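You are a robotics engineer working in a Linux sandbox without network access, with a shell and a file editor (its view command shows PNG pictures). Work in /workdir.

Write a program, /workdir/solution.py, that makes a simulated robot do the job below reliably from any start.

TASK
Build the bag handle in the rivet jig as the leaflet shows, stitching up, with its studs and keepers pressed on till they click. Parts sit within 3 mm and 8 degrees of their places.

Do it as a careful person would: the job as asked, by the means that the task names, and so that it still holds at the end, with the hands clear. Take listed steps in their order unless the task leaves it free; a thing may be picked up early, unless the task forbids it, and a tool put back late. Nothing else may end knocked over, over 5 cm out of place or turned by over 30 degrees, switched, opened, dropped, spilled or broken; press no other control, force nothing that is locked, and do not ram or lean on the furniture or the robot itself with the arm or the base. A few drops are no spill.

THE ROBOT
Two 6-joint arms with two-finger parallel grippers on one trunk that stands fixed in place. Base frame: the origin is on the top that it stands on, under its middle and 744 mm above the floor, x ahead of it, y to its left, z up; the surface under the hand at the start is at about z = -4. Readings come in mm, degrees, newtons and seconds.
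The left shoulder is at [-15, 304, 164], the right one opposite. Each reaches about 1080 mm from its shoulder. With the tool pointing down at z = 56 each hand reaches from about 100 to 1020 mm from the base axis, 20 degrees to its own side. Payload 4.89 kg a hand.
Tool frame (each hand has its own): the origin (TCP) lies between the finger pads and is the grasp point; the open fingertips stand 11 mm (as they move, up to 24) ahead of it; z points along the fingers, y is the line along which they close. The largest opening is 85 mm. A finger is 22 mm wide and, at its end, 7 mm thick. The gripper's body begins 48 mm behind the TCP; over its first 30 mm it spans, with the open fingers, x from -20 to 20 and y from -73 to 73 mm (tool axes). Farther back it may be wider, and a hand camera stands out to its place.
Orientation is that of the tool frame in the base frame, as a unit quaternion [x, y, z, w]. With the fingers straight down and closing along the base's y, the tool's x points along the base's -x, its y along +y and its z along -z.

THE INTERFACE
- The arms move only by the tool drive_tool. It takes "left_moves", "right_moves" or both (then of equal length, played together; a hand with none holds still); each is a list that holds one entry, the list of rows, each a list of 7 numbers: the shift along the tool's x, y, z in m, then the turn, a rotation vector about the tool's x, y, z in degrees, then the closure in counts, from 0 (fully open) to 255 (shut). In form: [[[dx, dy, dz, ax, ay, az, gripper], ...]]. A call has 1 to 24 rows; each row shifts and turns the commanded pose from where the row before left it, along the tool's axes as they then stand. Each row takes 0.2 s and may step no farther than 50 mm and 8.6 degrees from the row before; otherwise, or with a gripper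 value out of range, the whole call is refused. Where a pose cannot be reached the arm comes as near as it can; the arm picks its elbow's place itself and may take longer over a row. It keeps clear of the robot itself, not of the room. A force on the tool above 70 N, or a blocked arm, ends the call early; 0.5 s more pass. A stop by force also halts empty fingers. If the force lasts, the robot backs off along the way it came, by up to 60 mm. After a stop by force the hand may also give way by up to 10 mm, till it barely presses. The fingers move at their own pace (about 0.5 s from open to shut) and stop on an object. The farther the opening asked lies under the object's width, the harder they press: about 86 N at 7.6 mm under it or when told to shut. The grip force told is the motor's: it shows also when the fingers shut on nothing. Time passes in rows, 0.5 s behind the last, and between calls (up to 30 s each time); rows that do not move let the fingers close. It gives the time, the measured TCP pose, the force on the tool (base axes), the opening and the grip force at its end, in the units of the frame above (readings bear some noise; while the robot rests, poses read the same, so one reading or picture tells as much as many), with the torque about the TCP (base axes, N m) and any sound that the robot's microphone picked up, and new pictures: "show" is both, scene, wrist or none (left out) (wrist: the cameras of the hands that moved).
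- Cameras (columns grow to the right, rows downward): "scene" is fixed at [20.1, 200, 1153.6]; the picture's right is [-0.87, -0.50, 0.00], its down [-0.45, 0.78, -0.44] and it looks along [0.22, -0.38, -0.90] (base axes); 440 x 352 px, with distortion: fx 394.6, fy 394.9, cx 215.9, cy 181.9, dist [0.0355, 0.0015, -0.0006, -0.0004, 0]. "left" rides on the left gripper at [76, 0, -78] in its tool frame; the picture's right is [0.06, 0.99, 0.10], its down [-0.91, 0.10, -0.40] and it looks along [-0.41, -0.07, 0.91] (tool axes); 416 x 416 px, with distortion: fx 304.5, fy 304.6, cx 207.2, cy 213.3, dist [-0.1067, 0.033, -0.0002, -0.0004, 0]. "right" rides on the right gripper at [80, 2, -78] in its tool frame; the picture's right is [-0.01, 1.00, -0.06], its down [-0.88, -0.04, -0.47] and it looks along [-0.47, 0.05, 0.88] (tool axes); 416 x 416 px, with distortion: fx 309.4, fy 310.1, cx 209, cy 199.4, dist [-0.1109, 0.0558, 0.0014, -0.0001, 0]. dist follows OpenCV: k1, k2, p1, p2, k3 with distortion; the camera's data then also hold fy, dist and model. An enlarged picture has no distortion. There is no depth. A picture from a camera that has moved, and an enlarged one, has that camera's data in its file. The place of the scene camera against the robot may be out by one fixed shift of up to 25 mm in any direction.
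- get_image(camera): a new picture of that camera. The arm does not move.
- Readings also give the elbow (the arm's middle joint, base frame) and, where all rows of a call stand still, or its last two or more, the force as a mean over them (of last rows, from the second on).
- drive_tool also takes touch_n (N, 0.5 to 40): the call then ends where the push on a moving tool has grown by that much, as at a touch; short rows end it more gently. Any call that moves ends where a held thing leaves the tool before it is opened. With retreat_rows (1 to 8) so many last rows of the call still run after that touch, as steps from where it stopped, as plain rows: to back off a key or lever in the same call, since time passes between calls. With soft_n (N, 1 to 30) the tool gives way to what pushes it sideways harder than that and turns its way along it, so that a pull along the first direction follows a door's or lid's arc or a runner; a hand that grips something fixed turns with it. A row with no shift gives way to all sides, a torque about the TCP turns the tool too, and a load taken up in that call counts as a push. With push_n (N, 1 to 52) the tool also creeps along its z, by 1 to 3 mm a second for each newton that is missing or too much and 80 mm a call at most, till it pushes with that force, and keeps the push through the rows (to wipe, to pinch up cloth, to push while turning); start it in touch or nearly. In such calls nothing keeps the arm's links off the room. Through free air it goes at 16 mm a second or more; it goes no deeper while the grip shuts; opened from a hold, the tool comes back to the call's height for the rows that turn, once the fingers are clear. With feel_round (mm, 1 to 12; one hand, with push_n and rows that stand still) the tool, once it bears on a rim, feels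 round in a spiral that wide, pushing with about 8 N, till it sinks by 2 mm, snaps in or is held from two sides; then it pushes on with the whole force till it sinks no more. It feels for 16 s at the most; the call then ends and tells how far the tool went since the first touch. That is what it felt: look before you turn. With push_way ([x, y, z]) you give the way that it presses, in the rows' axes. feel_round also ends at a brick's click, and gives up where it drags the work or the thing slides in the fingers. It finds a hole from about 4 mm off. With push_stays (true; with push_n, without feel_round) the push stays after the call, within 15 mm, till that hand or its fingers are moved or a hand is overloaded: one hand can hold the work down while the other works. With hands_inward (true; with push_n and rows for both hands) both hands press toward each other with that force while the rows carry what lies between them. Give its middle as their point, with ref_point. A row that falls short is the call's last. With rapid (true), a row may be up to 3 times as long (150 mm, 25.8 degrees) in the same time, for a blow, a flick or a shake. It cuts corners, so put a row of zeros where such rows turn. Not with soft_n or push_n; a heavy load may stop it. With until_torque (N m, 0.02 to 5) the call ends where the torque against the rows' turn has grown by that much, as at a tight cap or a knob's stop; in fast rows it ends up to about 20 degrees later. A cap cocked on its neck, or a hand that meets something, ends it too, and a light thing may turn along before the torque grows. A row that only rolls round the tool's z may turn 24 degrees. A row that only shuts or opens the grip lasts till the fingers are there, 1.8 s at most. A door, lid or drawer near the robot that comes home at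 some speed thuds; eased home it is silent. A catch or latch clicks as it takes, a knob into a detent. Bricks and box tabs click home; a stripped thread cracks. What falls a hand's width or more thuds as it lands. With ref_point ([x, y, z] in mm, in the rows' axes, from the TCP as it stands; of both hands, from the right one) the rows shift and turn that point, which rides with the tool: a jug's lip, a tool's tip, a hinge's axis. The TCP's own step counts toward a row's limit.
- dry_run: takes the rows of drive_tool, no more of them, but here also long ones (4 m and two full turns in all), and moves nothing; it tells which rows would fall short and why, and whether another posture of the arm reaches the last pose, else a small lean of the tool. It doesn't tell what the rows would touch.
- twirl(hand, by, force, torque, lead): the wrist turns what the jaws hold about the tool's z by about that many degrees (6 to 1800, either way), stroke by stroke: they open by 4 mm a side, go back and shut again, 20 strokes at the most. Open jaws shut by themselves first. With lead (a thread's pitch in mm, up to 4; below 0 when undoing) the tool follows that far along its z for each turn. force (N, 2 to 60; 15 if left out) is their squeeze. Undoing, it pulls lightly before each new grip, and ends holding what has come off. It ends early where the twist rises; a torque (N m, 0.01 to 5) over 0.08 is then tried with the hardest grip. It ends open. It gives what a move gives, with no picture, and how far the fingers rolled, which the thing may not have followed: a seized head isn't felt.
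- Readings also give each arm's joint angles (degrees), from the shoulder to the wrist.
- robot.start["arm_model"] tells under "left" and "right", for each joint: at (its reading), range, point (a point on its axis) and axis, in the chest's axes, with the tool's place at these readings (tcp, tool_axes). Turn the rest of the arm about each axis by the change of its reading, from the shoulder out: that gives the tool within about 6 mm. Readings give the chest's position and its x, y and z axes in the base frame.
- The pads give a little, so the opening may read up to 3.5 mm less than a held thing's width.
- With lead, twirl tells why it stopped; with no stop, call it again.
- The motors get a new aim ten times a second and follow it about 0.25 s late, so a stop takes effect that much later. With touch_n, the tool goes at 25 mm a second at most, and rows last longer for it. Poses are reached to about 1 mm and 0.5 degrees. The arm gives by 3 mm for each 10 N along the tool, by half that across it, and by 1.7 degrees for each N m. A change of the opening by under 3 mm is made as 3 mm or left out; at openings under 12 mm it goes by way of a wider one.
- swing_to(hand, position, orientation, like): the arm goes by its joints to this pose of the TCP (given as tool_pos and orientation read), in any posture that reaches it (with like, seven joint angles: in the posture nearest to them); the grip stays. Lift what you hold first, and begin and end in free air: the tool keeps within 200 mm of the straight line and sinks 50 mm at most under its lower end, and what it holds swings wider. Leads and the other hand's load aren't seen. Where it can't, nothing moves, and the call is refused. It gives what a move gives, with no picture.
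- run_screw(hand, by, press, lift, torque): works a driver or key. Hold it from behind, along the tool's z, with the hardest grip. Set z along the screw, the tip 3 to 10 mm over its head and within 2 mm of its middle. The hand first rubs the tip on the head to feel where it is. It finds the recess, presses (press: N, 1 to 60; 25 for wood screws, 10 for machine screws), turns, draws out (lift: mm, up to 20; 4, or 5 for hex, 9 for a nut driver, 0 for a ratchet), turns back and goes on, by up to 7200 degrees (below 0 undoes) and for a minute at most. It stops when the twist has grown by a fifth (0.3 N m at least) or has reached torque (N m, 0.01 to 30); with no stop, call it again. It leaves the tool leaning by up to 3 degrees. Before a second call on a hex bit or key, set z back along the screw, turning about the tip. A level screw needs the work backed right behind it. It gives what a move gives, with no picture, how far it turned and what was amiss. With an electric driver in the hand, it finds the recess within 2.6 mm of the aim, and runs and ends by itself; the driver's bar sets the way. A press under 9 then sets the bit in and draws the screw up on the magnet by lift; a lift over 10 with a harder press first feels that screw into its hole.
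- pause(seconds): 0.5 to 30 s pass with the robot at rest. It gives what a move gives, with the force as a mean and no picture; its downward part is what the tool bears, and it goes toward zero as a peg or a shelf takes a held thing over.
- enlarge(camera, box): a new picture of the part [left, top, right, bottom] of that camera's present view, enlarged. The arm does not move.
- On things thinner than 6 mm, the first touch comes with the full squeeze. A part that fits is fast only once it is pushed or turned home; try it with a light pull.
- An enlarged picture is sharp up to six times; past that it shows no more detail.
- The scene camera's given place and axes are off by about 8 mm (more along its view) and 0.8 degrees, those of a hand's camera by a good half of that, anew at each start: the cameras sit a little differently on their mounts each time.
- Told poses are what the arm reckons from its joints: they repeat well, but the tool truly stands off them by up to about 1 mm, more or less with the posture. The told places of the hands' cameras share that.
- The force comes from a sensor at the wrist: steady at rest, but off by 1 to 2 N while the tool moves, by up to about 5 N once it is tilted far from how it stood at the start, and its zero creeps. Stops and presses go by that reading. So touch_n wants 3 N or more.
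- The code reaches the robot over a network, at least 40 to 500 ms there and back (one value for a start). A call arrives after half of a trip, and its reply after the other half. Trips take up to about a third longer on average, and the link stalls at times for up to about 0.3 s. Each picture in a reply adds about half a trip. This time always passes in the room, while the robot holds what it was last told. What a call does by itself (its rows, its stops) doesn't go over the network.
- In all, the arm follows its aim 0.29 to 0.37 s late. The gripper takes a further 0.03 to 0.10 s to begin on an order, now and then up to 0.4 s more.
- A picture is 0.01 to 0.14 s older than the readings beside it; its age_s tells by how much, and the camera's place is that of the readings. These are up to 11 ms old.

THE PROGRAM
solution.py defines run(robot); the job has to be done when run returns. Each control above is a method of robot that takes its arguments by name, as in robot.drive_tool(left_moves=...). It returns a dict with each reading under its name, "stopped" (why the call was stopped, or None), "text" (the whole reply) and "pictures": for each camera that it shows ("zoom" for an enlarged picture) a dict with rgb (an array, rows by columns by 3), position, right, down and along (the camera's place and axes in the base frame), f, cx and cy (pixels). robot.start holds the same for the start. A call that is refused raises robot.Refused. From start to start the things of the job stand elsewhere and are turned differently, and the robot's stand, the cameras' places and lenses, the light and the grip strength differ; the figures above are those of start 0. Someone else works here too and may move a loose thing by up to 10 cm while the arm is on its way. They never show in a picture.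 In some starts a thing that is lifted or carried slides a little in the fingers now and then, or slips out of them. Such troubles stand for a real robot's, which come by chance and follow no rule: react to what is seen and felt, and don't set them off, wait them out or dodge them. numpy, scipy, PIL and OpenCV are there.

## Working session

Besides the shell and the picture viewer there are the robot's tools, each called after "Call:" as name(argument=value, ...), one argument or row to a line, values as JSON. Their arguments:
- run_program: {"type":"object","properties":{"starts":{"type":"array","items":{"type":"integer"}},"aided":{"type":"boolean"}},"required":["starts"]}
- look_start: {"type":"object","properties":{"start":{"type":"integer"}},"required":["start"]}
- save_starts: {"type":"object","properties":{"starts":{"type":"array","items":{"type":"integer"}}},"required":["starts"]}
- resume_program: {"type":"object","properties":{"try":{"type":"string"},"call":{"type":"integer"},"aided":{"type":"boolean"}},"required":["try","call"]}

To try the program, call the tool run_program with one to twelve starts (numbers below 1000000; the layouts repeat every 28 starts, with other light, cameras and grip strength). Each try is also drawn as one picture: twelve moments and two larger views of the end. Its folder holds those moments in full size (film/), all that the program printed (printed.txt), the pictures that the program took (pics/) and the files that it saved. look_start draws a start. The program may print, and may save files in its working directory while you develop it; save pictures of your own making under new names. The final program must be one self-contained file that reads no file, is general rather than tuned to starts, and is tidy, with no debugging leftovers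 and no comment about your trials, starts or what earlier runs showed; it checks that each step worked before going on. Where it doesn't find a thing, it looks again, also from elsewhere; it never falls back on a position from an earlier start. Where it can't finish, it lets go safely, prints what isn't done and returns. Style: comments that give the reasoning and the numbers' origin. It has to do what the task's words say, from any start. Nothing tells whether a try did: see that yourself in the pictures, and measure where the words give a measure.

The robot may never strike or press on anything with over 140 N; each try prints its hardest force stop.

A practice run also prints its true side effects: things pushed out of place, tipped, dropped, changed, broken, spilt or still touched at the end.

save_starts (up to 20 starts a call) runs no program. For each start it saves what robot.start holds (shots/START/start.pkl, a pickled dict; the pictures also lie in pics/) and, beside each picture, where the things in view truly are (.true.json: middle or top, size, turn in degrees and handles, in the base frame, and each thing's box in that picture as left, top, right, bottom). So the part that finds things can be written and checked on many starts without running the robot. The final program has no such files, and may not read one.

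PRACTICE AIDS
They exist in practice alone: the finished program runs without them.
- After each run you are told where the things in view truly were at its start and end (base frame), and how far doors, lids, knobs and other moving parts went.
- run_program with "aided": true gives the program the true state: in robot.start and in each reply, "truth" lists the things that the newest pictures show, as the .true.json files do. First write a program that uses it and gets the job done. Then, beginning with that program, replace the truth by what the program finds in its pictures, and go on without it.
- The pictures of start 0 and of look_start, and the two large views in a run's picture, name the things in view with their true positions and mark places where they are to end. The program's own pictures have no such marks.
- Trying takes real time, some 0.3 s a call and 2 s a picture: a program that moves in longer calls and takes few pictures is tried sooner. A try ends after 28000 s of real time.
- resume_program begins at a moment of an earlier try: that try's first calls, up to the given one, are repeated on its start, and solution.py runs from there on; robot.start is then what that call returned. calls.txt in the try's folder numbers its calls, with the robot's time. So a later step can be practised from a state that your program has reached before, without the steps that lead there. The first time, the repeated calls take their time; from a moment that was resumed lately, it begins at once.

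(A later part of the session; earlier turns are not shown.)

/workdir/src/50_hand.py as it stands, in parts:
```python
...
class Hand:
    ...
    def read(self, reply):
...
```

```bash
cd /workdir && cat src/90_build.py; cat dev/mkres.py dev/x_up.py dev/in2.py; grep -n "drag_from_jig" -A14 dev/final_052.py | head -40
```

```text
# ---------------------------------------------------------------------------------------------
# Building
# ---------------------------------------------------------------------------------------------
KIT = {"post": 5, "beige": 1, "black": 1, "core": 1, "tab": 2, "stud": 5, "keeper": 2}
OVER_POSTS = 34.0  # a part is brought over the bar this high: the posts stand 16 mm above it
# A part that has found its seat stops less than this above it (a stud or keeper rests on its
# catch, 1.5 mm high); one that has missed the post stops 4 mm high or more.
FOUND_SEAT = 3.5
FOUND_POCKET = 1.8  # likewise for a post, which stops 3 mm high on its pocket's rim
PRESSES = (12, 22, 32, 42, 50, 60)  # N: a push fit takes up to 49, and friction some more
# Where a part ends on the jig, from how far above that it is let down slowly, and how it may face.
Seat = collections.namedtuple("Seat", "name along up lead yaws")


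def seats(bottom, top):
    """The leaflet's steps."""
    return ([Seat("post", x, -POCKET_DEPTH, 7, ANY_YAW) for x in POCKETS]
            + [Seat(bottom, 0, 0, 22, ALONG), Seat("core", 0, LEATHER, 18, ALONG),
               Seat("tab", POCKETS[0], LEATHER, 18, (180,)),
               Seat("tab", POCKETS[4], LEATHER, 18, (0,)), Seat(top, 0, 2 * LEATHER, 15, ALONG)]
            + [Seat("stud", x, 3 * LEATHER, 11, ANY_YAW) for x in POCKETS]
            + [Seat("keeper", x, 3 * LEATHER - 9, 13, ALONG) for x in (-87.5, 87.5)])


def seated(jig, seat):
    """The poses in which the part may sit."""
    return [Part(seat.name, jig.at((seat.along, 0, seat.up)), turn("z", jig.yaw + yaw), jig.scale)
            for yaw in seat.yaws]


def carry(hand, seat):
    """Bring the held part over its seat. Returns the pose in which it is to sit, or None."""
    options, over = [], (OVER_POSTS - seat.up) * UP
    for goal in seated(hand.jig, seat):
        p, R = pose_for(hand.held, goal)
        cost, rest = hand.trouble([(p, R), (p + over, R)])
        cost += 2 * crowding(p, R, hand.opening, hand.jig.guides())
        cost += crowding(p, R, hand.opening + RELEASE, hand.jig.guides())
        options.append((cost, goal, rest))
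    for cost, goal, rest in sorted(options, key=lambda option: option[0]):
        p, R = pose_for(hand.held, goal)
        if cost < np.inf and hand.other.park(rest) and hand.travel(p + over, R, then=[(p, R)]):
            note("carry", seat.name, seat.along, "yaw", wrap(bearing(-R[:, 0]) - hand.jig.yaw), "cost", cost, min(o[0] for o in options))
            return goal
    return None


def lower(hand, seat, goal):
    """Let the held part down into its seat, feeling for it if need be."""
    limit = FOUND_POCKET if seat.name == "post" else FOUND_SEAT
    for radius in (2, 3, 4):
        look_in_hand(hand)
        p, R = pose_for(hand.held, goal)
        if not hand.drive([(p + seat.lead * UP, R)], 5, rest=1, touch_n=8):
            hand.drive([(p - UP, R)], 1.5, touch_n=5)
        note("PLACE", seat.name, hand.p - p, hand.force)
        # A light touch does not tell whether a post is right down in its shallow pocket.
        short = hand.p[2] - p[2]
        if short < seat.lead and (seat.name == "post" or short > limit - 0.5):
            hand.press(8, rows=1, feel_round=radius)
            note("  felt", hand.p - p, hand.force)
        if hand.p[2] - p[2] < limit and (hand.snapped or apart(hand.p, p) < radius + 2.5):
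            return
        hand.rise(seat.lead, pace=5)
        hand.drive([(p + (OVER_POSTS - seat.up) * UP, R)], 5)
    raise Mishap(goal, "does not go into its seat")


def press_till_click(hand):
    """Press no harder than it takes. Returns whether the part bore it all without a click."""
    heights = []
    for force in PRESSES:
        hand.press(min(force, 52), rows=6)
        if force > 52:  # more cannot be asked for, but the arm is a spring of 0.4 mm a newton
            hand.drive([(hand.p - 0.4 * (force - 52) * UP, hand.R)], 2, rest=3)
        note("  press", force, hand.p, hand.force)
        heights.append(hand.p[2])
        sliding = heights[0] - heights[-1] > 4  # the catch itself gives by 1.5 mm
        if hand.snapped or sliding:
            break
    hand.press(4, rows=4)  # ease off, or the next move would start from the strained arm's aim
    note("  eased", hand.p, hand.force)
    return not (hand.snapped or sliding)


def press_in_grip(hand, goal):
    """Press on a keeper till it latches or slides in the pads. The hardest grip keeps it square."""
    hand.squeeze(hand.opening - 9)
    p, R = pose_for(hand.held, goal)
    # It latches within 3 mm of its place on the top strip, which has 1.5 mm of play either way.
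    for shift in (0, -2.5, 2.5, 0):
        hand.drive([(hand.p + 4 * UP, R), (p + 5 * UP + shift * goal.R[:, 0], R)], 2, rest=1)
        hand.drive([(hand.p - 6 * UP, R)], 1.5, touch_n=5)
        if not press_till_click(hand):
            break


def press_with_fingertips(hand, goal):
    """Press home a stud or keeper that rests on its catch."""
    top = goal.at((0, 0, goal.bounds()[1][2])) + fingertip(0) * UP
    R = aim(bearing(-hand.R[:, 0]))
    hand.drive([(top + 14 * UP, R)])
    hand.squeeze(0)
    touched = hand.drive([(top - 4 * UP, R)], 1.5, touch_n=4)
    note("  top", hand.p - top, hand.force)
    if touched and hand.p[2] - top[2] < 6:
        press_till_click(hand)
    hand.rise(25, pace=10)


def fit_in_seat(view, goal):
    """The best fit at a seat, of the part lying as it should or as it does when it has caught."""
    if goal.name == "post":
        doubts = {0: (3, 3, 0.7, 0.5, 0.5, 2), COCKED: (3, 3, 0.7, 3, 3, 2)}
        poses = [goal.turned(turn("z", yaw) @ turn("y", COCKED)).moved(POCKET_DEPTH / 2 * UP)
                 for yaw in range(0, 360, 30)] + [goal]
    else:  # only a long strip shows its height well; the others are tried at certain heights
        doubts = {0: (3, 3, 2 if goal.kind.holes == len(POCKETS) else 0.5, 0.3, 1, 2)}
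        poses = [goal.turned(goal.R @ turn("z", yaw / goal.kind.holes)).moved(z * UP)
                 for yaw in (-3, 0, 3) for z in (0, 7, 14)]
    seeds = [goal, *view.search(poses, goal.R.T[:2], (3, 3))]
    return max((view.refine(seed, goal.R, doubts[seed.lie]) for seed in seeds),
               key=lambda fit: fit.trust - DEPTH_DOUBT * (fit.lie > 0 or fit.p[2] > goal.p[2] + 4))


def look_down(hand, point, yaws):
    """Bring the camera over a point, facing one of the ways. Returns whether it is in view."""
    for R in map(aim, yaws):
        cost, rest = hand.trouble([(point + HOVER * UP, R)], 45)
        if cost < np.inf and hand.other.park(rest) and hand.travel(point + HOVER * UP, R, 45):
            return True
    # A hand that has just let go there may see it without turning.
    hand.drive([(at_height(hand.p, max(point[2] + HOVER, hand.p[2])), hand.R)], opening=45, rest=1)
    return apart(hand.p, point) < 130 and hand.preview().shows(point, 40)


def sits(hand, seat):
    """Whether pictures show the post or the leather in its seat; None if none could be taken."""
    goal, facing, verdict = seated(hand.jig, seat)[0], bearing(-hand.R[:, 0]), None
    for yaws in ((0, 30, -30), (90, -90, 60, -60), (180, 150, 210)):
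        if not look_down(hand, goal.p, np.add(facing, yaws)):
            continue
        verdict = False
        view = Edges(keep("check", hand.zoom(goal.box(8)), part=(goal.name, goal.p, goal.R, goal.scale)), goal)
        found = fit_in_seat(view, goal)
        LOG[-1]["fit"] = (found.name, found.p, found.R, found.scale, found.trust)
        note("check", len(LOG) - 1, seat.name, (found.p - goal.p) @ goal.R, "turn", angle_between(found.R, goal.R), found.slant, "trust", found.trust)
        # Of leather on the jig the edges on the shady side may not show, and the heights of its
        # ends are seen to 4 mm only. Lying on something, it has one end 6 mm high or more.
        shown = (found.trust > SEEN and view.brassy(found) if seat.name == "post"
                 else found.trust > 0.4 and dyed(view.picture, found, seat.name))
        raised = (found.box() - goal.box())[:, 2]
        if shown and found.lie:
            break
        if shown and apart(found.p, goal.p) < (2.2 if seat.name == "post" else 3) \
                and -3 < raised.min() and raised.max() < 5.5:
            return True
    return verdict


class Builder:
    """Works through the leaflet's steps, beginning a step again when something goes wrong."""

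    def __init__(self, place, order):
        self.stock = Stock(place)
        self.picker = Picker(place, self.stock)
        self.steps = seats(*order)

    def to_do(self):
        return [seat for seat in self.steps if seat not in self.stock.built]

    def check_layer(self, names):
        """Something that fell or was fetched from the jig may have upset what was built."""
        hand = self.picker.hand.other
        hand.other.park()
        for seat in self.stock.built:
            if seat.name in names and sits(hand, seat) is False:
                raise Mishap(self.stock.built.pop(seat), "is no longer in its seat")

    def fit(self, seat):
        goals, clicks = seated(self.stock.jig, seat), seat.name in ("stud", "keeper")
        hand, goal = self.picker.take(seat.name, goals), goals[0]
        picture = look_in_hand(hand)
        if seat.name == "black" and dyed(picture, hand.held.moved(hand.p, hand.R), "flesh"):
            self.picker.turn_over()
            raise Mishap(goal, "lay with its stitching down")
        if self.stock.upset and seat.name in ("beige", "black"):  # about to cover a layer for good
            self.check_layer(("core", "tab") if seat.up else ("post",))
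        hand.snapped = False
        try:
            goal = carry(hand, seat) or hand.park() and carry(hand, seat)
            if not goal:
                raise Mishap(goals[0], "cannot be brought to the jig in this grip")
            lower(hand, seat, goal)
            if seat.name == "keeper" and not hand.snapped:
                press_in_grip(hand, goal)
        except Mishap as mishap:
            # A part that leaves the fingers over its seat may have dropped in, or snapped on.
            if hand.held or not (hand.snapped if clicks else apart(mishap.part.p, goal.p) < 10):
                raise
        let_go(hand)
        if seat.name == "stud" or seat.name == "keeper" and not hand.snapped:
            press_with_fingertips(hand, goal)
        if clicks:
            hand.rise(20)
            if not hand.snapped:
                raise Mishap(goal, "did not click on")
        elif not sits(hand, seat):
            raise Mishap(goal, "is not seen in its seat")
        self.stock.built[seat] = goal

    def recover(self, part):
        """Get the hand free after a mishap, and see where the part has got to."""
        hand = self.picker.hand
        if hand.held:
            held = hand.held
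            if part.kind.round:  # a lost one may be in the seat already, so look there first
                self.stock.expect(part)
            try:
                self.picker.set_down(held.R.T)
            except Mishap as mishap:
                self.recover(mishap.part)
            if part.name == held.name:
                return
        elif hand.opening < WIDE_OPEN - RELEASE:
            let_go(hand)
        self.stock.look_round(part)
        self.stock.expect(part)

    def build(self):
        self.stock.survey(KIT)
        mishaps = collections.Counter()
        while self.to_do():
            seat = self.to_do()[0]
            try:
                self.fit(seat)
            except Mishap as mishap:
                note("MISHAP", mishap, self.picker.hand.p, self.picker.hand.reply["t"])
                print(f"Trying again: {mishap}.")
                mishaps[seat] += 1
                self.recover(mishap.part)
                if mishaps[seat] > 11:
                    raise Failed(mishap) from None


# mkres.py RUN TIME [extra.py]: writes dev/main_r.py that restores the state at that time (hands empty); prints the call number
import pickle,re,sys,numpy as np
run,t=sys.argv[1],float(sys.argv[2]); d='/workdir/runs/'+run
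log=pickle.load(open(d+'/log.pkl','rb')); notes=open(d+'/notes.txt').read()
sheet=[float(x) for x in re.search(r'^leaflet \[(.*?)\]',notes,re.M).group(1).split()]
order=re.search(r'^leaflet .*\] \S+ (.*)',notes,re.M).group(1)
reach={n:max(float(a),float(b)) for n,a,b in re.findall(r'^border (\w+) (\S+) (\S+)',notes,re.M)}
H={e['hand']:(np.round(e['error'],4).tolist(),np.round(e['grey'],4).tolist(),np.round(e['jig'],4).tolist()) for e in log if e['grey'] is not None}
built=[(b[0],np.round(b[1],2).tolist(),float(np.degrees(np.arctan2(b[2][1,0],b[2][0,0])))) for b in next(e for e in log if 'built' in e and e['t']>=t)['built']]
call=[int(l.split()[0]) for l in open(d+'/calls.txt') if l[0].isdigit() and float(l.split()[1])<=t+0.05][-1]
extra=open(sys.argv[3]).read() if len(sys.argv)>3 else 'def go(builder):\n    builder.build()\n'
open('/workdir/dev/main_r.py','w').write(f'''{extra}
def run(robot):
    global QUIET
    QUIET = True
    robot.start["pictures"] = {{n: robot.get_image(camera=n)["pictures"][n] for n in ("left", "right")}}
    place = Workplace(robot)
    for hand in place.hands:
        e, g, j = {H}[hand.name]
        hand.camera_error, hand.grey, hand.jig, hand.asked_opening = np.array(e), np.array(g), Jig(j), hand.opening
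    place.side_border = lambda side, outward: [*-outward, {reach}[side.hand.name]]
    place.fence(np.array({sheet}), [hand.preview() for hand in place.hands])
    place.table, place.scale = hand.jig.table, hand.jig.scale
    builder = Builder(place, {order})
    for seat, (name, p, yaw) in zip(builder.steps, {built}):
        builder.stock.built[seat] = Part(name, np.array(p), turn("z", yaw), place.scale)
        KIT[name] -= 1
    try:
        go(builder)
        print("done", round(builder.picker.hand.reply["t"]))
    except Failed as reason:
        print("FAILED", reason)
    finally:
        pickle.dump(LOG, open('log.pkl', 'wb')); pickle.dump(TRACE, open('trace.pkl', 'wb')); open('notes.txt', 'w').write('\\n'.join(NOTES) + '\\n')
''')
print('call',call,'built',len(built))
def go(builder):
    builder.stock.upset = True
    s = builder.stock
    builder.picker.vacated = [Part("post", np.array([x, y, s.jig.table]), np.eye(3), s.jig.scale) for x, y in ((618,-341),(432,68),(430,-396),(368,-157),(466,-318),(397,-545),(539,-357),(406,-431))]
    builder.build()
exec(open('/workdir/dev/fake.py').read())
QUIET=True
class H(FakeHand):
    def __init__(s,e):
        super().__init__(e); s.e=e; s.jig=Jig(e['jig']); s.other=s; s.reply={'t':0}
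    def zoom(s,pts): return Picture(s,s.e['data'])
_P=world(0,[0,0,0,0,1])
def redo(log,i,stray=None):
    e=log[i]; h=H(e); _P.left.jig=h.jig; stock=Stock(_P)
    built=[x['built'] for x in log[:i+1] if 'built' in x][-1]
    stock.built={j:Part(*b) for j,b in enumerate(built)}
    part=Part(*e['part']); f=inspect(h,part,stock,e.get('stray',False) if stray is None else stray); LOG.clear()
    return f,Edges(h.zoom(0),part)
1868:def drag_from_jig(hand, part, point):
1869-    """Slide a part away from the jig, under the shut fingertips. Returns it as it should lie."""
1870-    shift, R = 25 * hand.jig.outward(point), aim(bearing(-hand.R[:, 0]))
1871-    hand.back_off(15, pace=7)
1872-    hand.drive([(point + shift / 6 + (fingertip(0) + 40) * UP, R)], 5, 0, rest=3)
1873-    touched = hand.drive([(hand.p - 46 * UP, R)], 2, touch_n=4)
1874-    if touched and hand.p[2] - fingertip(0) < point[2] + 12:
1875-        hand.drive([(hand.p + shift, R)], 3, push_n=5)
1876-    return part.moved(shift)
1877-
1878-
1879-class Picker:
1880-    """Takes loose parts from the table, and puts them back."""
1881-
1882-    def __init__(self, place, stock):
--
1959:                part = drag_from_jig(hand, part, part.at(grasp.grip.point))
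1960-            elif short and touched:
1961-                self.stock.note_bump(hand, part)
1962-            raise Mishap(part, "could not be got between the fingers")
1963-        if grasp.grip.final:
1964-            self.failed.pop()
1965-        held = part.seen_from(hand.p, hand.R)
1966-        hand.hold(held.moved((0, -held.at(grasp.grip.point)[1], 0)))  # closing centres it
1967-        hand.rise(8, pace=4)
1968-        hand.drive([(p + 40 * UP - 27 * R[:, 2], R)], shift=20)
1969-
1970-    def take(self, name, goals):
1971-        """Pick up a part of this kind, the right way up. Returns the hand that holds it."""
1972-        for regrips in range(10):
1973-            part, grasp = self.find(name, goals)
```

```bash
cd /workdir && cat runs/052_start257/printed.txt; ls runs/052_start257 runs/053_start257; cat /tmp/z.py; cat dev/fake.py; cat dev/common.py; sed -n '680,705p' runs/052_start257/calls.txt | cut -c1-200
```

```text
Trying again: the rivet post slipped out of the fingers.
Trying again: the stitched strip slipped out of the fingers.
Trying again: the stitched strip slipped out of the fingers.
Trying again: the stitched strip lay with its stitching down.
Trying again: the stitched strip slipped out of the fingers.
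Trying again: the stitched strip slipped out of the fingers.
Trying again: the ring tab slipped out of the fingers.
Trying again: the ring tab could not be got between the fingers.
Trying again: the ring tab could not be got between the fingers.
Trying again: the ring tab could not be got between the fingers.
Trying again: the ring tab could not be got between the fingers.
The handle is not finished: no ring tab was found. Still to be fitted: 1 x ring tab, 1 x beige strip, 5 x dome stud, 2 x keeper.
runs/052_start257:
calls.txt
film
film.png
pics
printed.txt
solution.py

runs/053_start257:
calls.txt
film
film.png
log.pkl
notes.txt
pics
printed.txt
solution.py
trace.pkl
exec(open('/workdir/dev/common.py').read())
run=sys.argv[1]; P=np.array(eval(sys.argv[2]),float); ims=[];lab=[]
for f in sorted(glob.glob(f'/workdir/runs/{run}/pics/*zoom*.json'),key=lambda f:int(os.path.basename(f).split('_')[0])):
    d=json.load(open(f)); v=P-np.array(d['position']); z=v@d['along']
    u=d['cx']+d['f']*(v@d['right'])/z; w=d['cy']+d['f']*(v@d['down'])/z
    if 0<z<260 and 20<u<396 and 20<w<396:
        ims.append(cv2.resize(cv2.imread(f[:-5]+'.png')[...,::-1],(300,300),interpolation=cv2.INTER_AREA)); lab.append(os.path.basename(f)[:-5])
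print(lab); tile(ims[:20],5,labels=lab[:20])
exec(open('/workdir/dev/common.py').read())
class FakeRobot:
    def __init__(s,k): s.start=pickle.load(open(f'/workdir/shots/{k}/start.pkl','rb'))
def world(k,jig):
    place=Workplace(FakeRobot(k))
    for h in place.hands:
        h.jig=Jig(jig); r=h.rests[0]; h.p,h.R,h.now=r.p,r.R,r
    place.table,place.scale=h.jig.table,h.jig.scale
    return place
import pickle,glob,re,json,os,sys,time
for f in sorted(glob.glob('/workdir/src/*.py')): exec(compile(open(f).read(),f,'exec'))
np.set_printoptions(precision=2,suppress=True,linewidth=200)
class FakeHand:
    def __init__(s,e): s.p,s.R,s.opening=e['p'],e['R'],e['opening']; s.camera_error=np.array(e.get('error',np.zeros(6))); s.grey=e.get('grey'); s.name=e['hand']; s.sign=1 if s.name=='left' else -1
def pic_of(e): return Picture(FakeHand(e),e['data'])
def surveys(pat='runs/009_*'):
    for f in sorted(glob.glob('/workdir/'+pat+'/**/survey.pkl',recursive=True)):
        log,truth=pickle.load(open(f,'rb')); yield int(re.search(r'start(\d+)',f)[1]),log,truth
def tile(ims,cols,out='/workdir/out/a.png',labels=None):
    ims=[np.ascontiguousarray(np.uint8(np.clip(i if i.ndim==3 else np.dstack([i]*3),0,255))[:,:,::-1]) for i in ims]
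    h=max(i.shape[0] for i in ims); w=max(i.shape[1] for i in ims)
    ims=[cv2.copyMakeBorder(i,0,h-i.shape[0]+1,0,w-i.shape[1]+1,cv2.BORDER_CONSTANT) for i in ims]
    if labels:
        for i,l in zip(ims,labels): cv2.putText(i,str(l),(2,11),0,0.38,(0,255,255),1)
    while len(ims)%cols: ims.append(ims[0]*0)
    cv2.imwrite(out,np.vstack([np.hstack(ims[i:i+cols]) for i in range(0,len(ims),cols)]))
_T={}
def truth_of(s):
    if not _T:
        def add(k,t):
            L=_T.setdefault(k%28,[])
            if not any(o['name']==t['name'] and apart(o['centre'],t['centre'])<4 for o in L): L.append(t)
        for k in os.listdir('/workdir/shots'):
            for t in json.load(open(f'/workdir/shots/{k}/pics/000_scene.true.json'))['things']: add(int(k),t)
        for k,log,tr in surveys('runs/*'):
            for t in tr: add(k,t)
    return _T[s%28]
def logs(pat):
    for f in sorted(glob.glob('/workdir/runs/'+pat+'/log.pkl')): yield f.split('/')[-2],pickle.load(open(f,'rb'))
def draw(E,part,size=300,col=(0,255,0)):
    P=E.picture; k=size/416; im=cv2.resize(P.rgb,(size,size),interpolation=cv2.INTER_AREA if k<1 else cv2.INTER_CUBIC)
    im=np.uint8(255*(im/255.)**0.7)
    pts,n=E.outline(part)
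    for u,v in np.int32(np.round((P.project(part.at(pts))+.5)*k-.5)).clip(0,size-1): im[v,u]=col
    return im
680 1251.0 s dry_run
681 1255.3 s drive_tool
682 1255.6 s enlarge
683 1259.9 s dry_run
684 1264.2 s drive_tool
685 1264.5 s dry_run
686 1270.2 s drive_tool
687 1273.8 s drive_tool
688 1274.2 s get_image
689 1275.3 s dry_run
690 1278.0 s drive_tool
691 1278.3 s dry_run
692 1281.8 s drive_tool
693 1282.1 s get_image
694 1283.6 s dry_run
695 1289.3 s drive_tool
696 1291.6 s drive_tool
697 1292.0 s enlarge
698 1296.5 s dry_run
699 1302.2 s drive_tool
700 1303.3 s drive_tool
701 1303.6 s get_image
702 1304.9 s dry_run
703 1310.6 s drive_tool
704 1312.7 s drive_tool
705 1313.0 s get_image
```

```bash
cd /workdir && python3 /tmp/z.py 052_start257 308,-242,8
```

```text
['615_zoom', '622_zoom', '691_zoom', '698_zoom', '704_zoom', '731_zoom', '787_zoom', '795_zoom', '801_zoom', '818_zoom', '823_zoom', '826_zoom', '829_zoom', '849_zoom', '933_zoom', '987_zoom', '1003_zoom', '1006_zoom', '1021_zoom', '1055_zoom', '1103_zoom', '1106_zoom', '1122_zoom', '1229_zoom']
```

View /workdir/out/a.png

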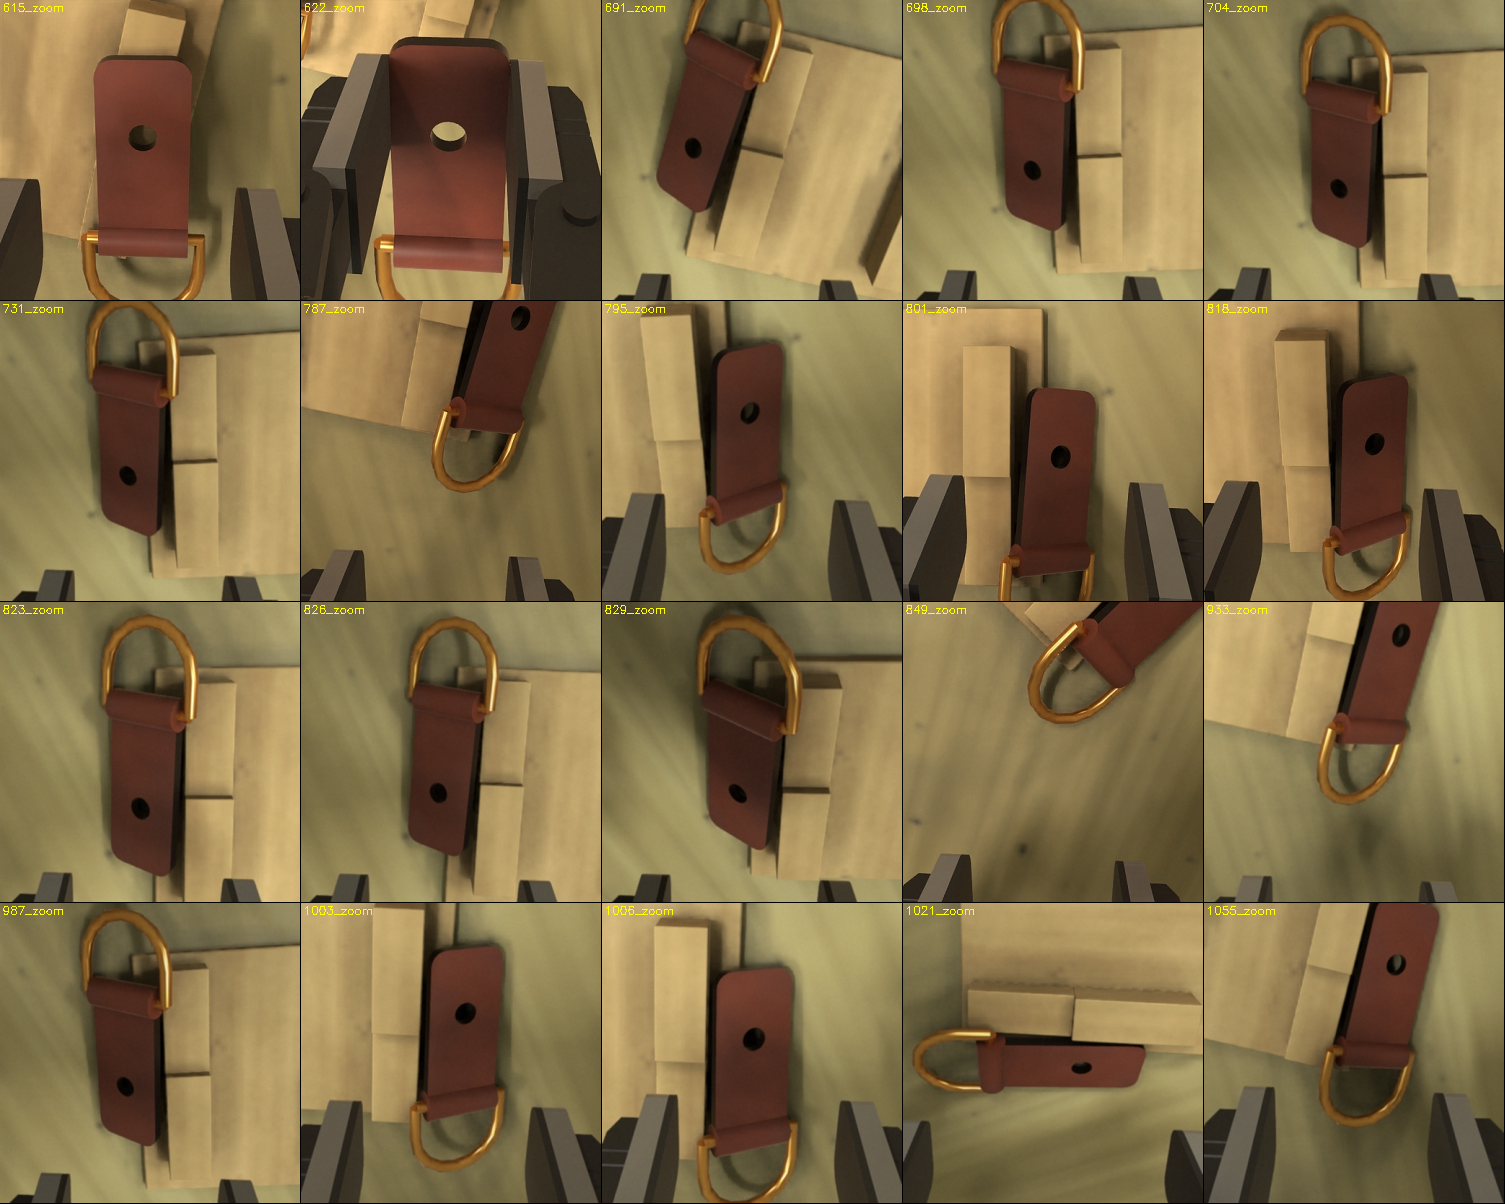

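```bash
cd /workdir && cat src/30_pic.py; cat runs/052_start257/pics/704_zoom.json; ls runs/052_start257/pics | sed -n '1,10p'; cat runs/053_start257/notes.txt
```

```text
# ---------------------------------------------------------------------------------------------
# Pictures
# ---------------------------------------------------------------------------------------------
def fingertip(opening):
    """How far the fingertips stand ahead of the TCP: they swing on 57 mm links, 11 to 24 mm."""
    return 23.9 - 57.0 + np.sqrt(57.0 ** 2 - (opening / 2 - 6.3) ** 2)


def corners(*ranges):
    return np.array(list(itertools.product(*ranges)), float)


class Picture:
    """A hand camera's picture. Its pose follows the hand's present camera calibration."""

    def __init__(self, hand, data):
        self.hand, self.rgb = hand, data["rgb"]
        self.told_place = np.array(data["position"], float)
        self.told_axes = np.c_[data["right"], data["down"], data["along"]]
        self.focal = np.array([data["f"], data.get("fy", data["f"])])
        self.middle = np.array([data["cx"], data["cy"]]) - 0.5  # told from the picture's corner
        self.dist = np.array(data.get("dist", np.zeros(5)), float)
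        self.tool_p, self.tool_R, self.opening = hand.p, hand.R, hand.opening

    def pose(self, error=None):
        """The camera's place and axes, given its mounting error (shift in mm, turn in degrees)."""
        error = self.hand.camera_error if error is None else error
        return (self.told_place + self.told_axes @ error[:3],
                self.told_axes @ cv2.Rodrigues(np.radians(error[3:]))[0])

    def project(self, points, error=None):
        place, axes = self.pose(error)
        seen = (np.asarray(points) - place) @ axes
        flat = seen[..., :2] / np.maximum(seen[..., 2:], 1.0)
        x, y = flat[..., 0], flat[..., 1]
        k1, k2, p1, p2, _ = self.dist
        r2 = np.minimum(x * x + y * y, 2.0)  # the lens model only holds inside the picture
        radial = 1 + k1 * r2 + k2 * r2 * r2
        bent = np.stack([x * radial + 2 * p1 * x * y + p2 * (r2 + 2 * x * x),
                         y * radial + 2 * p2 * x * y + p1 * (r2 + 2 * y * y)], -1)
        return bent * self.focal + self.middle

    def rays(self, pixels):
        bent = (np.reshape(pixels, (-1, 1, 2)) - self.middle) / self.focal
        flat = cv2.undistortPoints(bent, np.eye(3), self.dist)[:, 0]
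        return np.c_[flat, np.ones(len(flat))] @ self.pose()[1].T

    def on_level(self, pixels, z):
        """Where the pixels' rays meet the level z."""
        place, rays = self.pose()[0], self.rays(pixels)
        return place + rays * (z - place[2]) / np.minimum(rays[:, 2:], -0.05)

    def sample(self, image, pixels):
        """The image at any array of pixels. (OpenCV takes them only in rows of limited length.)"""
        shape, depth = np.shape(pixels)[:-1], image.shape[2:]
        rows = np.resize(np.float32(pixels), (math.prod(shape) // 256 + 1, 256, 2))
        values = cv2.remap(image, rows, None, cv2.INTER_LINEAR, borderMode=cv2.BORDER_REPLICATE)
        return values.reshape(-1, *depth)[:math.prod(shape)].reshape(*shape, *depth)

    def shows(self, points, rim=3):
        pixels = self.project(points)
        return ((pixels > rim) & (pixels < np.array(self.rgb.shape[1::-1]) - 1 - rim)).all(-1)

    def colour(self, points):
        """The median colour of those points that are in view; black if there are none."""
        pixels = self.project(points)
        seen = self.shows(points) & (self.sample(np.float32(self.fingers()), pixels) == 0)
        if not seen.any():
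            return np.zeros(3)
        return np.median(self.sample(colours(self.rgb), pixels[seen]), 0)

    def cover(self, bodies):
        """Mask of the pixels that convex bodies, each given by its corners, take up."""
        mask = np.zeros(self.rgb.shape[:2], np.uint8)
        for body in bodies:
            outline = cv2.convexHull(np.int32(np.round(self.project(body).clip(-9e3, 9e3) * 16)))
            cv2.fillConvexPoly(mask, outline, 1, shift=4)
        return mask > 0

    def fingers(self, spare=3.0):
        """Mask of the hand's own fingers and body, `spare` mm larger all round."""
        inner, tip = self.opening / 2 - spare, fingertip(self.opening)
        bodies = [corners((-30, 24 + spare), (-75, 75), (-60, spare - 48))]
        for side in (-1, 1):
            pad = corners((-11 - spare, 11 + spare), (inner, inner + 8 + 2 * spare), [tip + spare])
            root = corners((-11 - spare, 11 + spare), (inner, inner + 17 + 2 * spare), [tip - 38])
            links = np.vstack([corners((-20, 20 + spare), (inner + 2, inner + 34), [tip - 38]),
                               corners((-20, 20 + spare), (6, 76), [-58])])
            bodies += [np.vstack([pad, root]) * (1, side, 1), links * (1, side, 1)]
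        return self.cover([body @ self.tool_R.T + self.tool_p for body in bodies])


def colours(rgb, blur=0.8):
    """Log brightness, warmth (red over blue) and redness (red over green) of each pixel.

    Shade, grain and colour casts only add constants here, so the wood looks plain in the ratios.
    """
    smooth = cv2.GaussianBlur(np.float32(rgb), (0, 0), blur)
    red, green, blue = np.moveaxis(np.log(smooth + 4), 2, 0)
    return np.dstack([(red + green + blue) / 3, red - blue, red - green])


class TopView:
    """A picture laid out on a level, rows along the bearing `yaw` and columns to its left."""

    def __init__(self, picture, middle, half, grain, yaw=0.0):
        self.picture, self.grain = picture, grain
        self.axes = np.array([heading(yaw), heading(yaw + 90)])
        reach = np.round(np.broadcast_to(half, 2) / grain).astype(int)
        self.origin = np.asarray(middle, float) - reach * grain @ self.axes
        self.points = self.place(np.moveaxis(np.indices(2 * reach + 1), 0, 2))
        self.pixels = picture.project(self.points)
        # Blur first where a cell spans several pixels, or the grain of the picture would stay.
        spacing = np.linalg.norm(self.pixels[tuple(reach)] - self.pixels[tuple(reach + 1)]) / 1.4
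        self.colours = self.lay(colours(picture.rgb, float(np.clip(spacing / 2, 0.6, 3))))
        self.seen = picture.shows(self.points) & (self.lay(np.float32(picture.fingers())) == 0)

    def place(self, cell):
        return self.origin + np.asarray(cell) * self.grain @ self.axes

    def distance(self, point):
        return np.hypot(self.points[..., 0] - point[0], self.points[..., 1] - point[1])

    def lay(self, image):
        return self.picture.sample(image, self.pixels)


{"position": [271.4, -290.1, 175.9], "right": [-0.9022, 0.4289, -0.0462], "down": [0.3876, 0.853, 0.3495], "along": [0.1893, 0.2973, -0.9358], "f": 700.8, "cx": 159.0, "cy": 193.5, "age_s": 0.037}000_left.json
000_left.png
000_right.json
000_right.png
000_scene.json
000_scene.png
008_left.json
008_left.png
009_right.json
009_right.png
border left 763.64 480.22
border right 617.04 499.2
rests [25, 0, 60, -60, 100, -100, 140, -140]
rests [25, 0, 60, -60, -100]
shade {3: np.float32(0.78079176), 5: np.float32(0.48998746)}
leaflet [539.83 165.54   8.9  415.13] 0.96 ('black', 'beige')
plate Blob(middle=array([273.72,  96.83,   4.  ]), length=374.3587341308594, width=81.18600463867188, yaw=93.77819776535034, area=19024.0, whole=False)
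plate Blob(middle=array([272.83, 110.72,   4.  ]), length=401.5384521484375, width=81.19519805908203, yaw=93.74298787117004, area=20872.0, whole=True)
calib left 9 27 [-0.01  3.42 -2.77 -0.5   0.3   0.02] [279.65 113.6   21.94  93.79   1.01] 1.01 miss 0.09 0.19 r 6.97
calib right 9 27 [-3.81 -2.71 -0.71 -0.34  0.31 -0.36] [279.88 113.74  22.    93.71   1.01] 1.01 miss 0.13 0.37 r 6.95
```

```bash
cd /workdir && cat > dev/prop1.py <<'EOF'
exec(open('/workdir/dev/in2.py').read())
log=pickle.load(open('/workdir/runs/053_start257/log.pkl','rb'))
cal={e['hand']:e for e in log if e['grey'] is not None}
print(cal.keys(), [ (e['hand'], e['grey'] is not None) for e in log])
notes=open('/workdir/runs/053_start257/notes.txt').read()
EOF
python3 dev/prop1.py; grep -n "grey" src/*.py | head -20; grep -n "def dyed" -A16 src/*.py; cat src/15_debug.py src/96_debug.py dev/main_c.py dev/main_y.py
```

```text
dict_keys(['left']) [('left', False), ('right', False), ('left', False), ('left', False), ('left', False), ('left', False), ('left', False), ('left', False), ('left', False), ('left', False), ('left', False), ('left', False), ('left', False), ('left', False), ('left', False), ('right', False), ('right', False), ('right', False), ('right', False), ('right', False), ('right', False), ('right', False), ('right', False), ('right', False), ('left', True)]
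src/15_debug.py:18:    LOG.append(dict(tag=tag, hand=hand.name, data=data, p=picture.tool_p, R=picture.tool_R, opening=picture.opening, error=hand.camera_error.copy(), grey=hand.grey, jig=None if hand.jig is None else hand.jig.numbers, other=(hand.other.p, hand.other.R), t=hand.reply["t"], truth=TRUTH[-1], **more))
src/40_leaflet.py:27:    grey = cv2.GaussianBlur(picture.rgb.astype(np.float32).mean(2), (0, 0), 0.8)
src/40_leaflet.py:28:    return 1 - grey / (ndimage.grey_closing(grey, size=reach) + 1)
src/44_parts.py:46:# grey steel. The stitched strip is black on its stitched face only; its other face is bare flesh.
src/46_spot.py:28:    colour, (least, most) = face_colour(picture, part) - picture.hand.grey, DYES[dye]
src/48_fit.py:38:        """Whether the part is of a much warmer colour than the grey or blue around it."""
src/50_hand.py:36:        self.grey = None  # the colour in which its camera shows the jig's steel bar
src/60_cell.py:163:        hand.grey = np.median([picture.colour(bar) for picture, _, _ in sightings], 0)
src/46_spot.py:26:def dyed(picture, part, dye):
src/46_spot.py-27-    """Whether a close-up shows the leather to have one of the DYES."""
src/46_spot.py-28-    colour, (least, most) = face_colour(picture, part) - picture.hand.grey, DYES[dye]
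src/46_spot.py-29-    return (colour > least).all() and (colour < most).all()
src/46_spot.py-30-
src/46_spot.py-31-
src/46_spot.py-32-def spot_metal(view, scale):
src/46_spot.py-33-    """Posts, studs and keepers in a top view, each as (name, middle, bearing, trust)."""
src/46_spot.py-34-    tints, camera = view.colours - wood_colour(view), view.picture.pose()[0]
src/46_spot.py-35-    bright, warm, _ = np.moveaxis(view.colours - surroundings(view, 48), 2, 0)
src/46_spot.py-36-    # Brass is warmer than wood and steel colder; either may glint. Knots are merely dark.
src/46_spot.py-37-    contrast = np.hypot(warm / np.where(warm > 0, 0.2, 0.12), bright.clip(0) / 0.4)
src/46_spot.py-38-    # Where a part merges with a plate's corner, its brass or its glint still tells.
src/46_spot.py-39-    brass = (tints[..., 1] > 0.2) & (tints[..., 1] > tints[..., 2] + 0.1)
src/46_spot.py-40-    glint = ndimage.binary_dilation(ndimage.white_tophat(tints[..., 0], 7) > 0.35, iterations=3)
src/46_spot.py-41-    found = []
src/46_spot.py-42-    for mask, weight in ((contrast > 1, 1.0), (brass, 0.9), (glint & ~brass, 0.5)):
import pickle, time
np.set_printoptions(precision=2, suppress=True, linewidth=200)
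LOG = []
RINGS = []
TRUTH = [None]
QUIET = False
NOTES = []
def note(*a):
    line = ' '.join(str(round(float(x), 2) if isinstance(x, (float, np.floating)) else x) for x in a)
    NOTES.append(line)
    if not QUIET: print(line)


def keep(tag, picture, **more):
    right, down, along = picture.told_axes.T
    data = dict(rgb=picture.rgb, position=picture.told_place, right=right, down=down, along=along, f=picture.focal[0], fy=picture.focal[1], cx=picture.middle[0] + .5, cy=picture.middle[1] + .5, dist=picture.dist)
    hand = picture.hand
    LOG.append(dict(tag=tag, hand=hand.name, data=data, p=picture.tool_p, R=picture.tool_R, opening=picture.opening, error=hand.camera_error.copy(), grey=hand.grey, jig=None if hand.jig is None else hand.jig.numbers, other=(hand.other.p, hand.other.R), t=hand.reply["t"], truth=TRUTH[-1], **more))
    return picture


TRACE = []
def odd(hand, rows, options):
    TRACE.append(dict(t=hand.reply["t"], hand=hand.name, rows=rows, options=options, p=hand.p, R=hand.R, force=hand.force, opening=hand.opening, stopped=hand.reply["stopped"], held=hand.held and hand.held.name, grip=hand.reply[hand.name + "_grip_force"]))
    lines = [l for l in hand.reply["text"].split("\n") if not l.startswith(("t:", "left_", "right_", "chest ", "left joints", "right joints", "head pan", "stops so far", "hardest press"))]
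    lines = [l.replace("the force on the tool changed by as much as was asked", "touch").split("; the commanded")[0] for l in lines]
    if lines: note("   >>", round(hand.reply["t"], 1), " | ".join(lines)[:260])


def wrap(degrees, period=360.0):
    return (degrees + period / 2) % period - period / 2


Hand.force = property(lambda h: np.array(h.reply[h.name + "_contact_force"], float))


_run = run
def _stop(self):
    keep("survey", self.picker.hand.snap(), built=[])
Builder.build = _stop
def run(robot):
    global QUIET
    QUIET = True
    try:
        _run(robot)
    finally:
        pickle.dump(LOG, open('log.pkl', 'wb')); pickle.dump(TRACE, open('trace.pkl', 'wb')); open('notes.txt', 'w').write('\n'.join(NOTES) + '\n')
_run = run
def run(robot):
    global QUIET
    QUIET = True
    try:
        _run(robot)
    finally:
        pickle.dump(LOG, open('log.pkl', 'wb')); pickle.dump(TRACE, open('trace.pkl', 'wb')); open('notes.txt', 'w').write('\n'.join(NOTES) + '\n')
```

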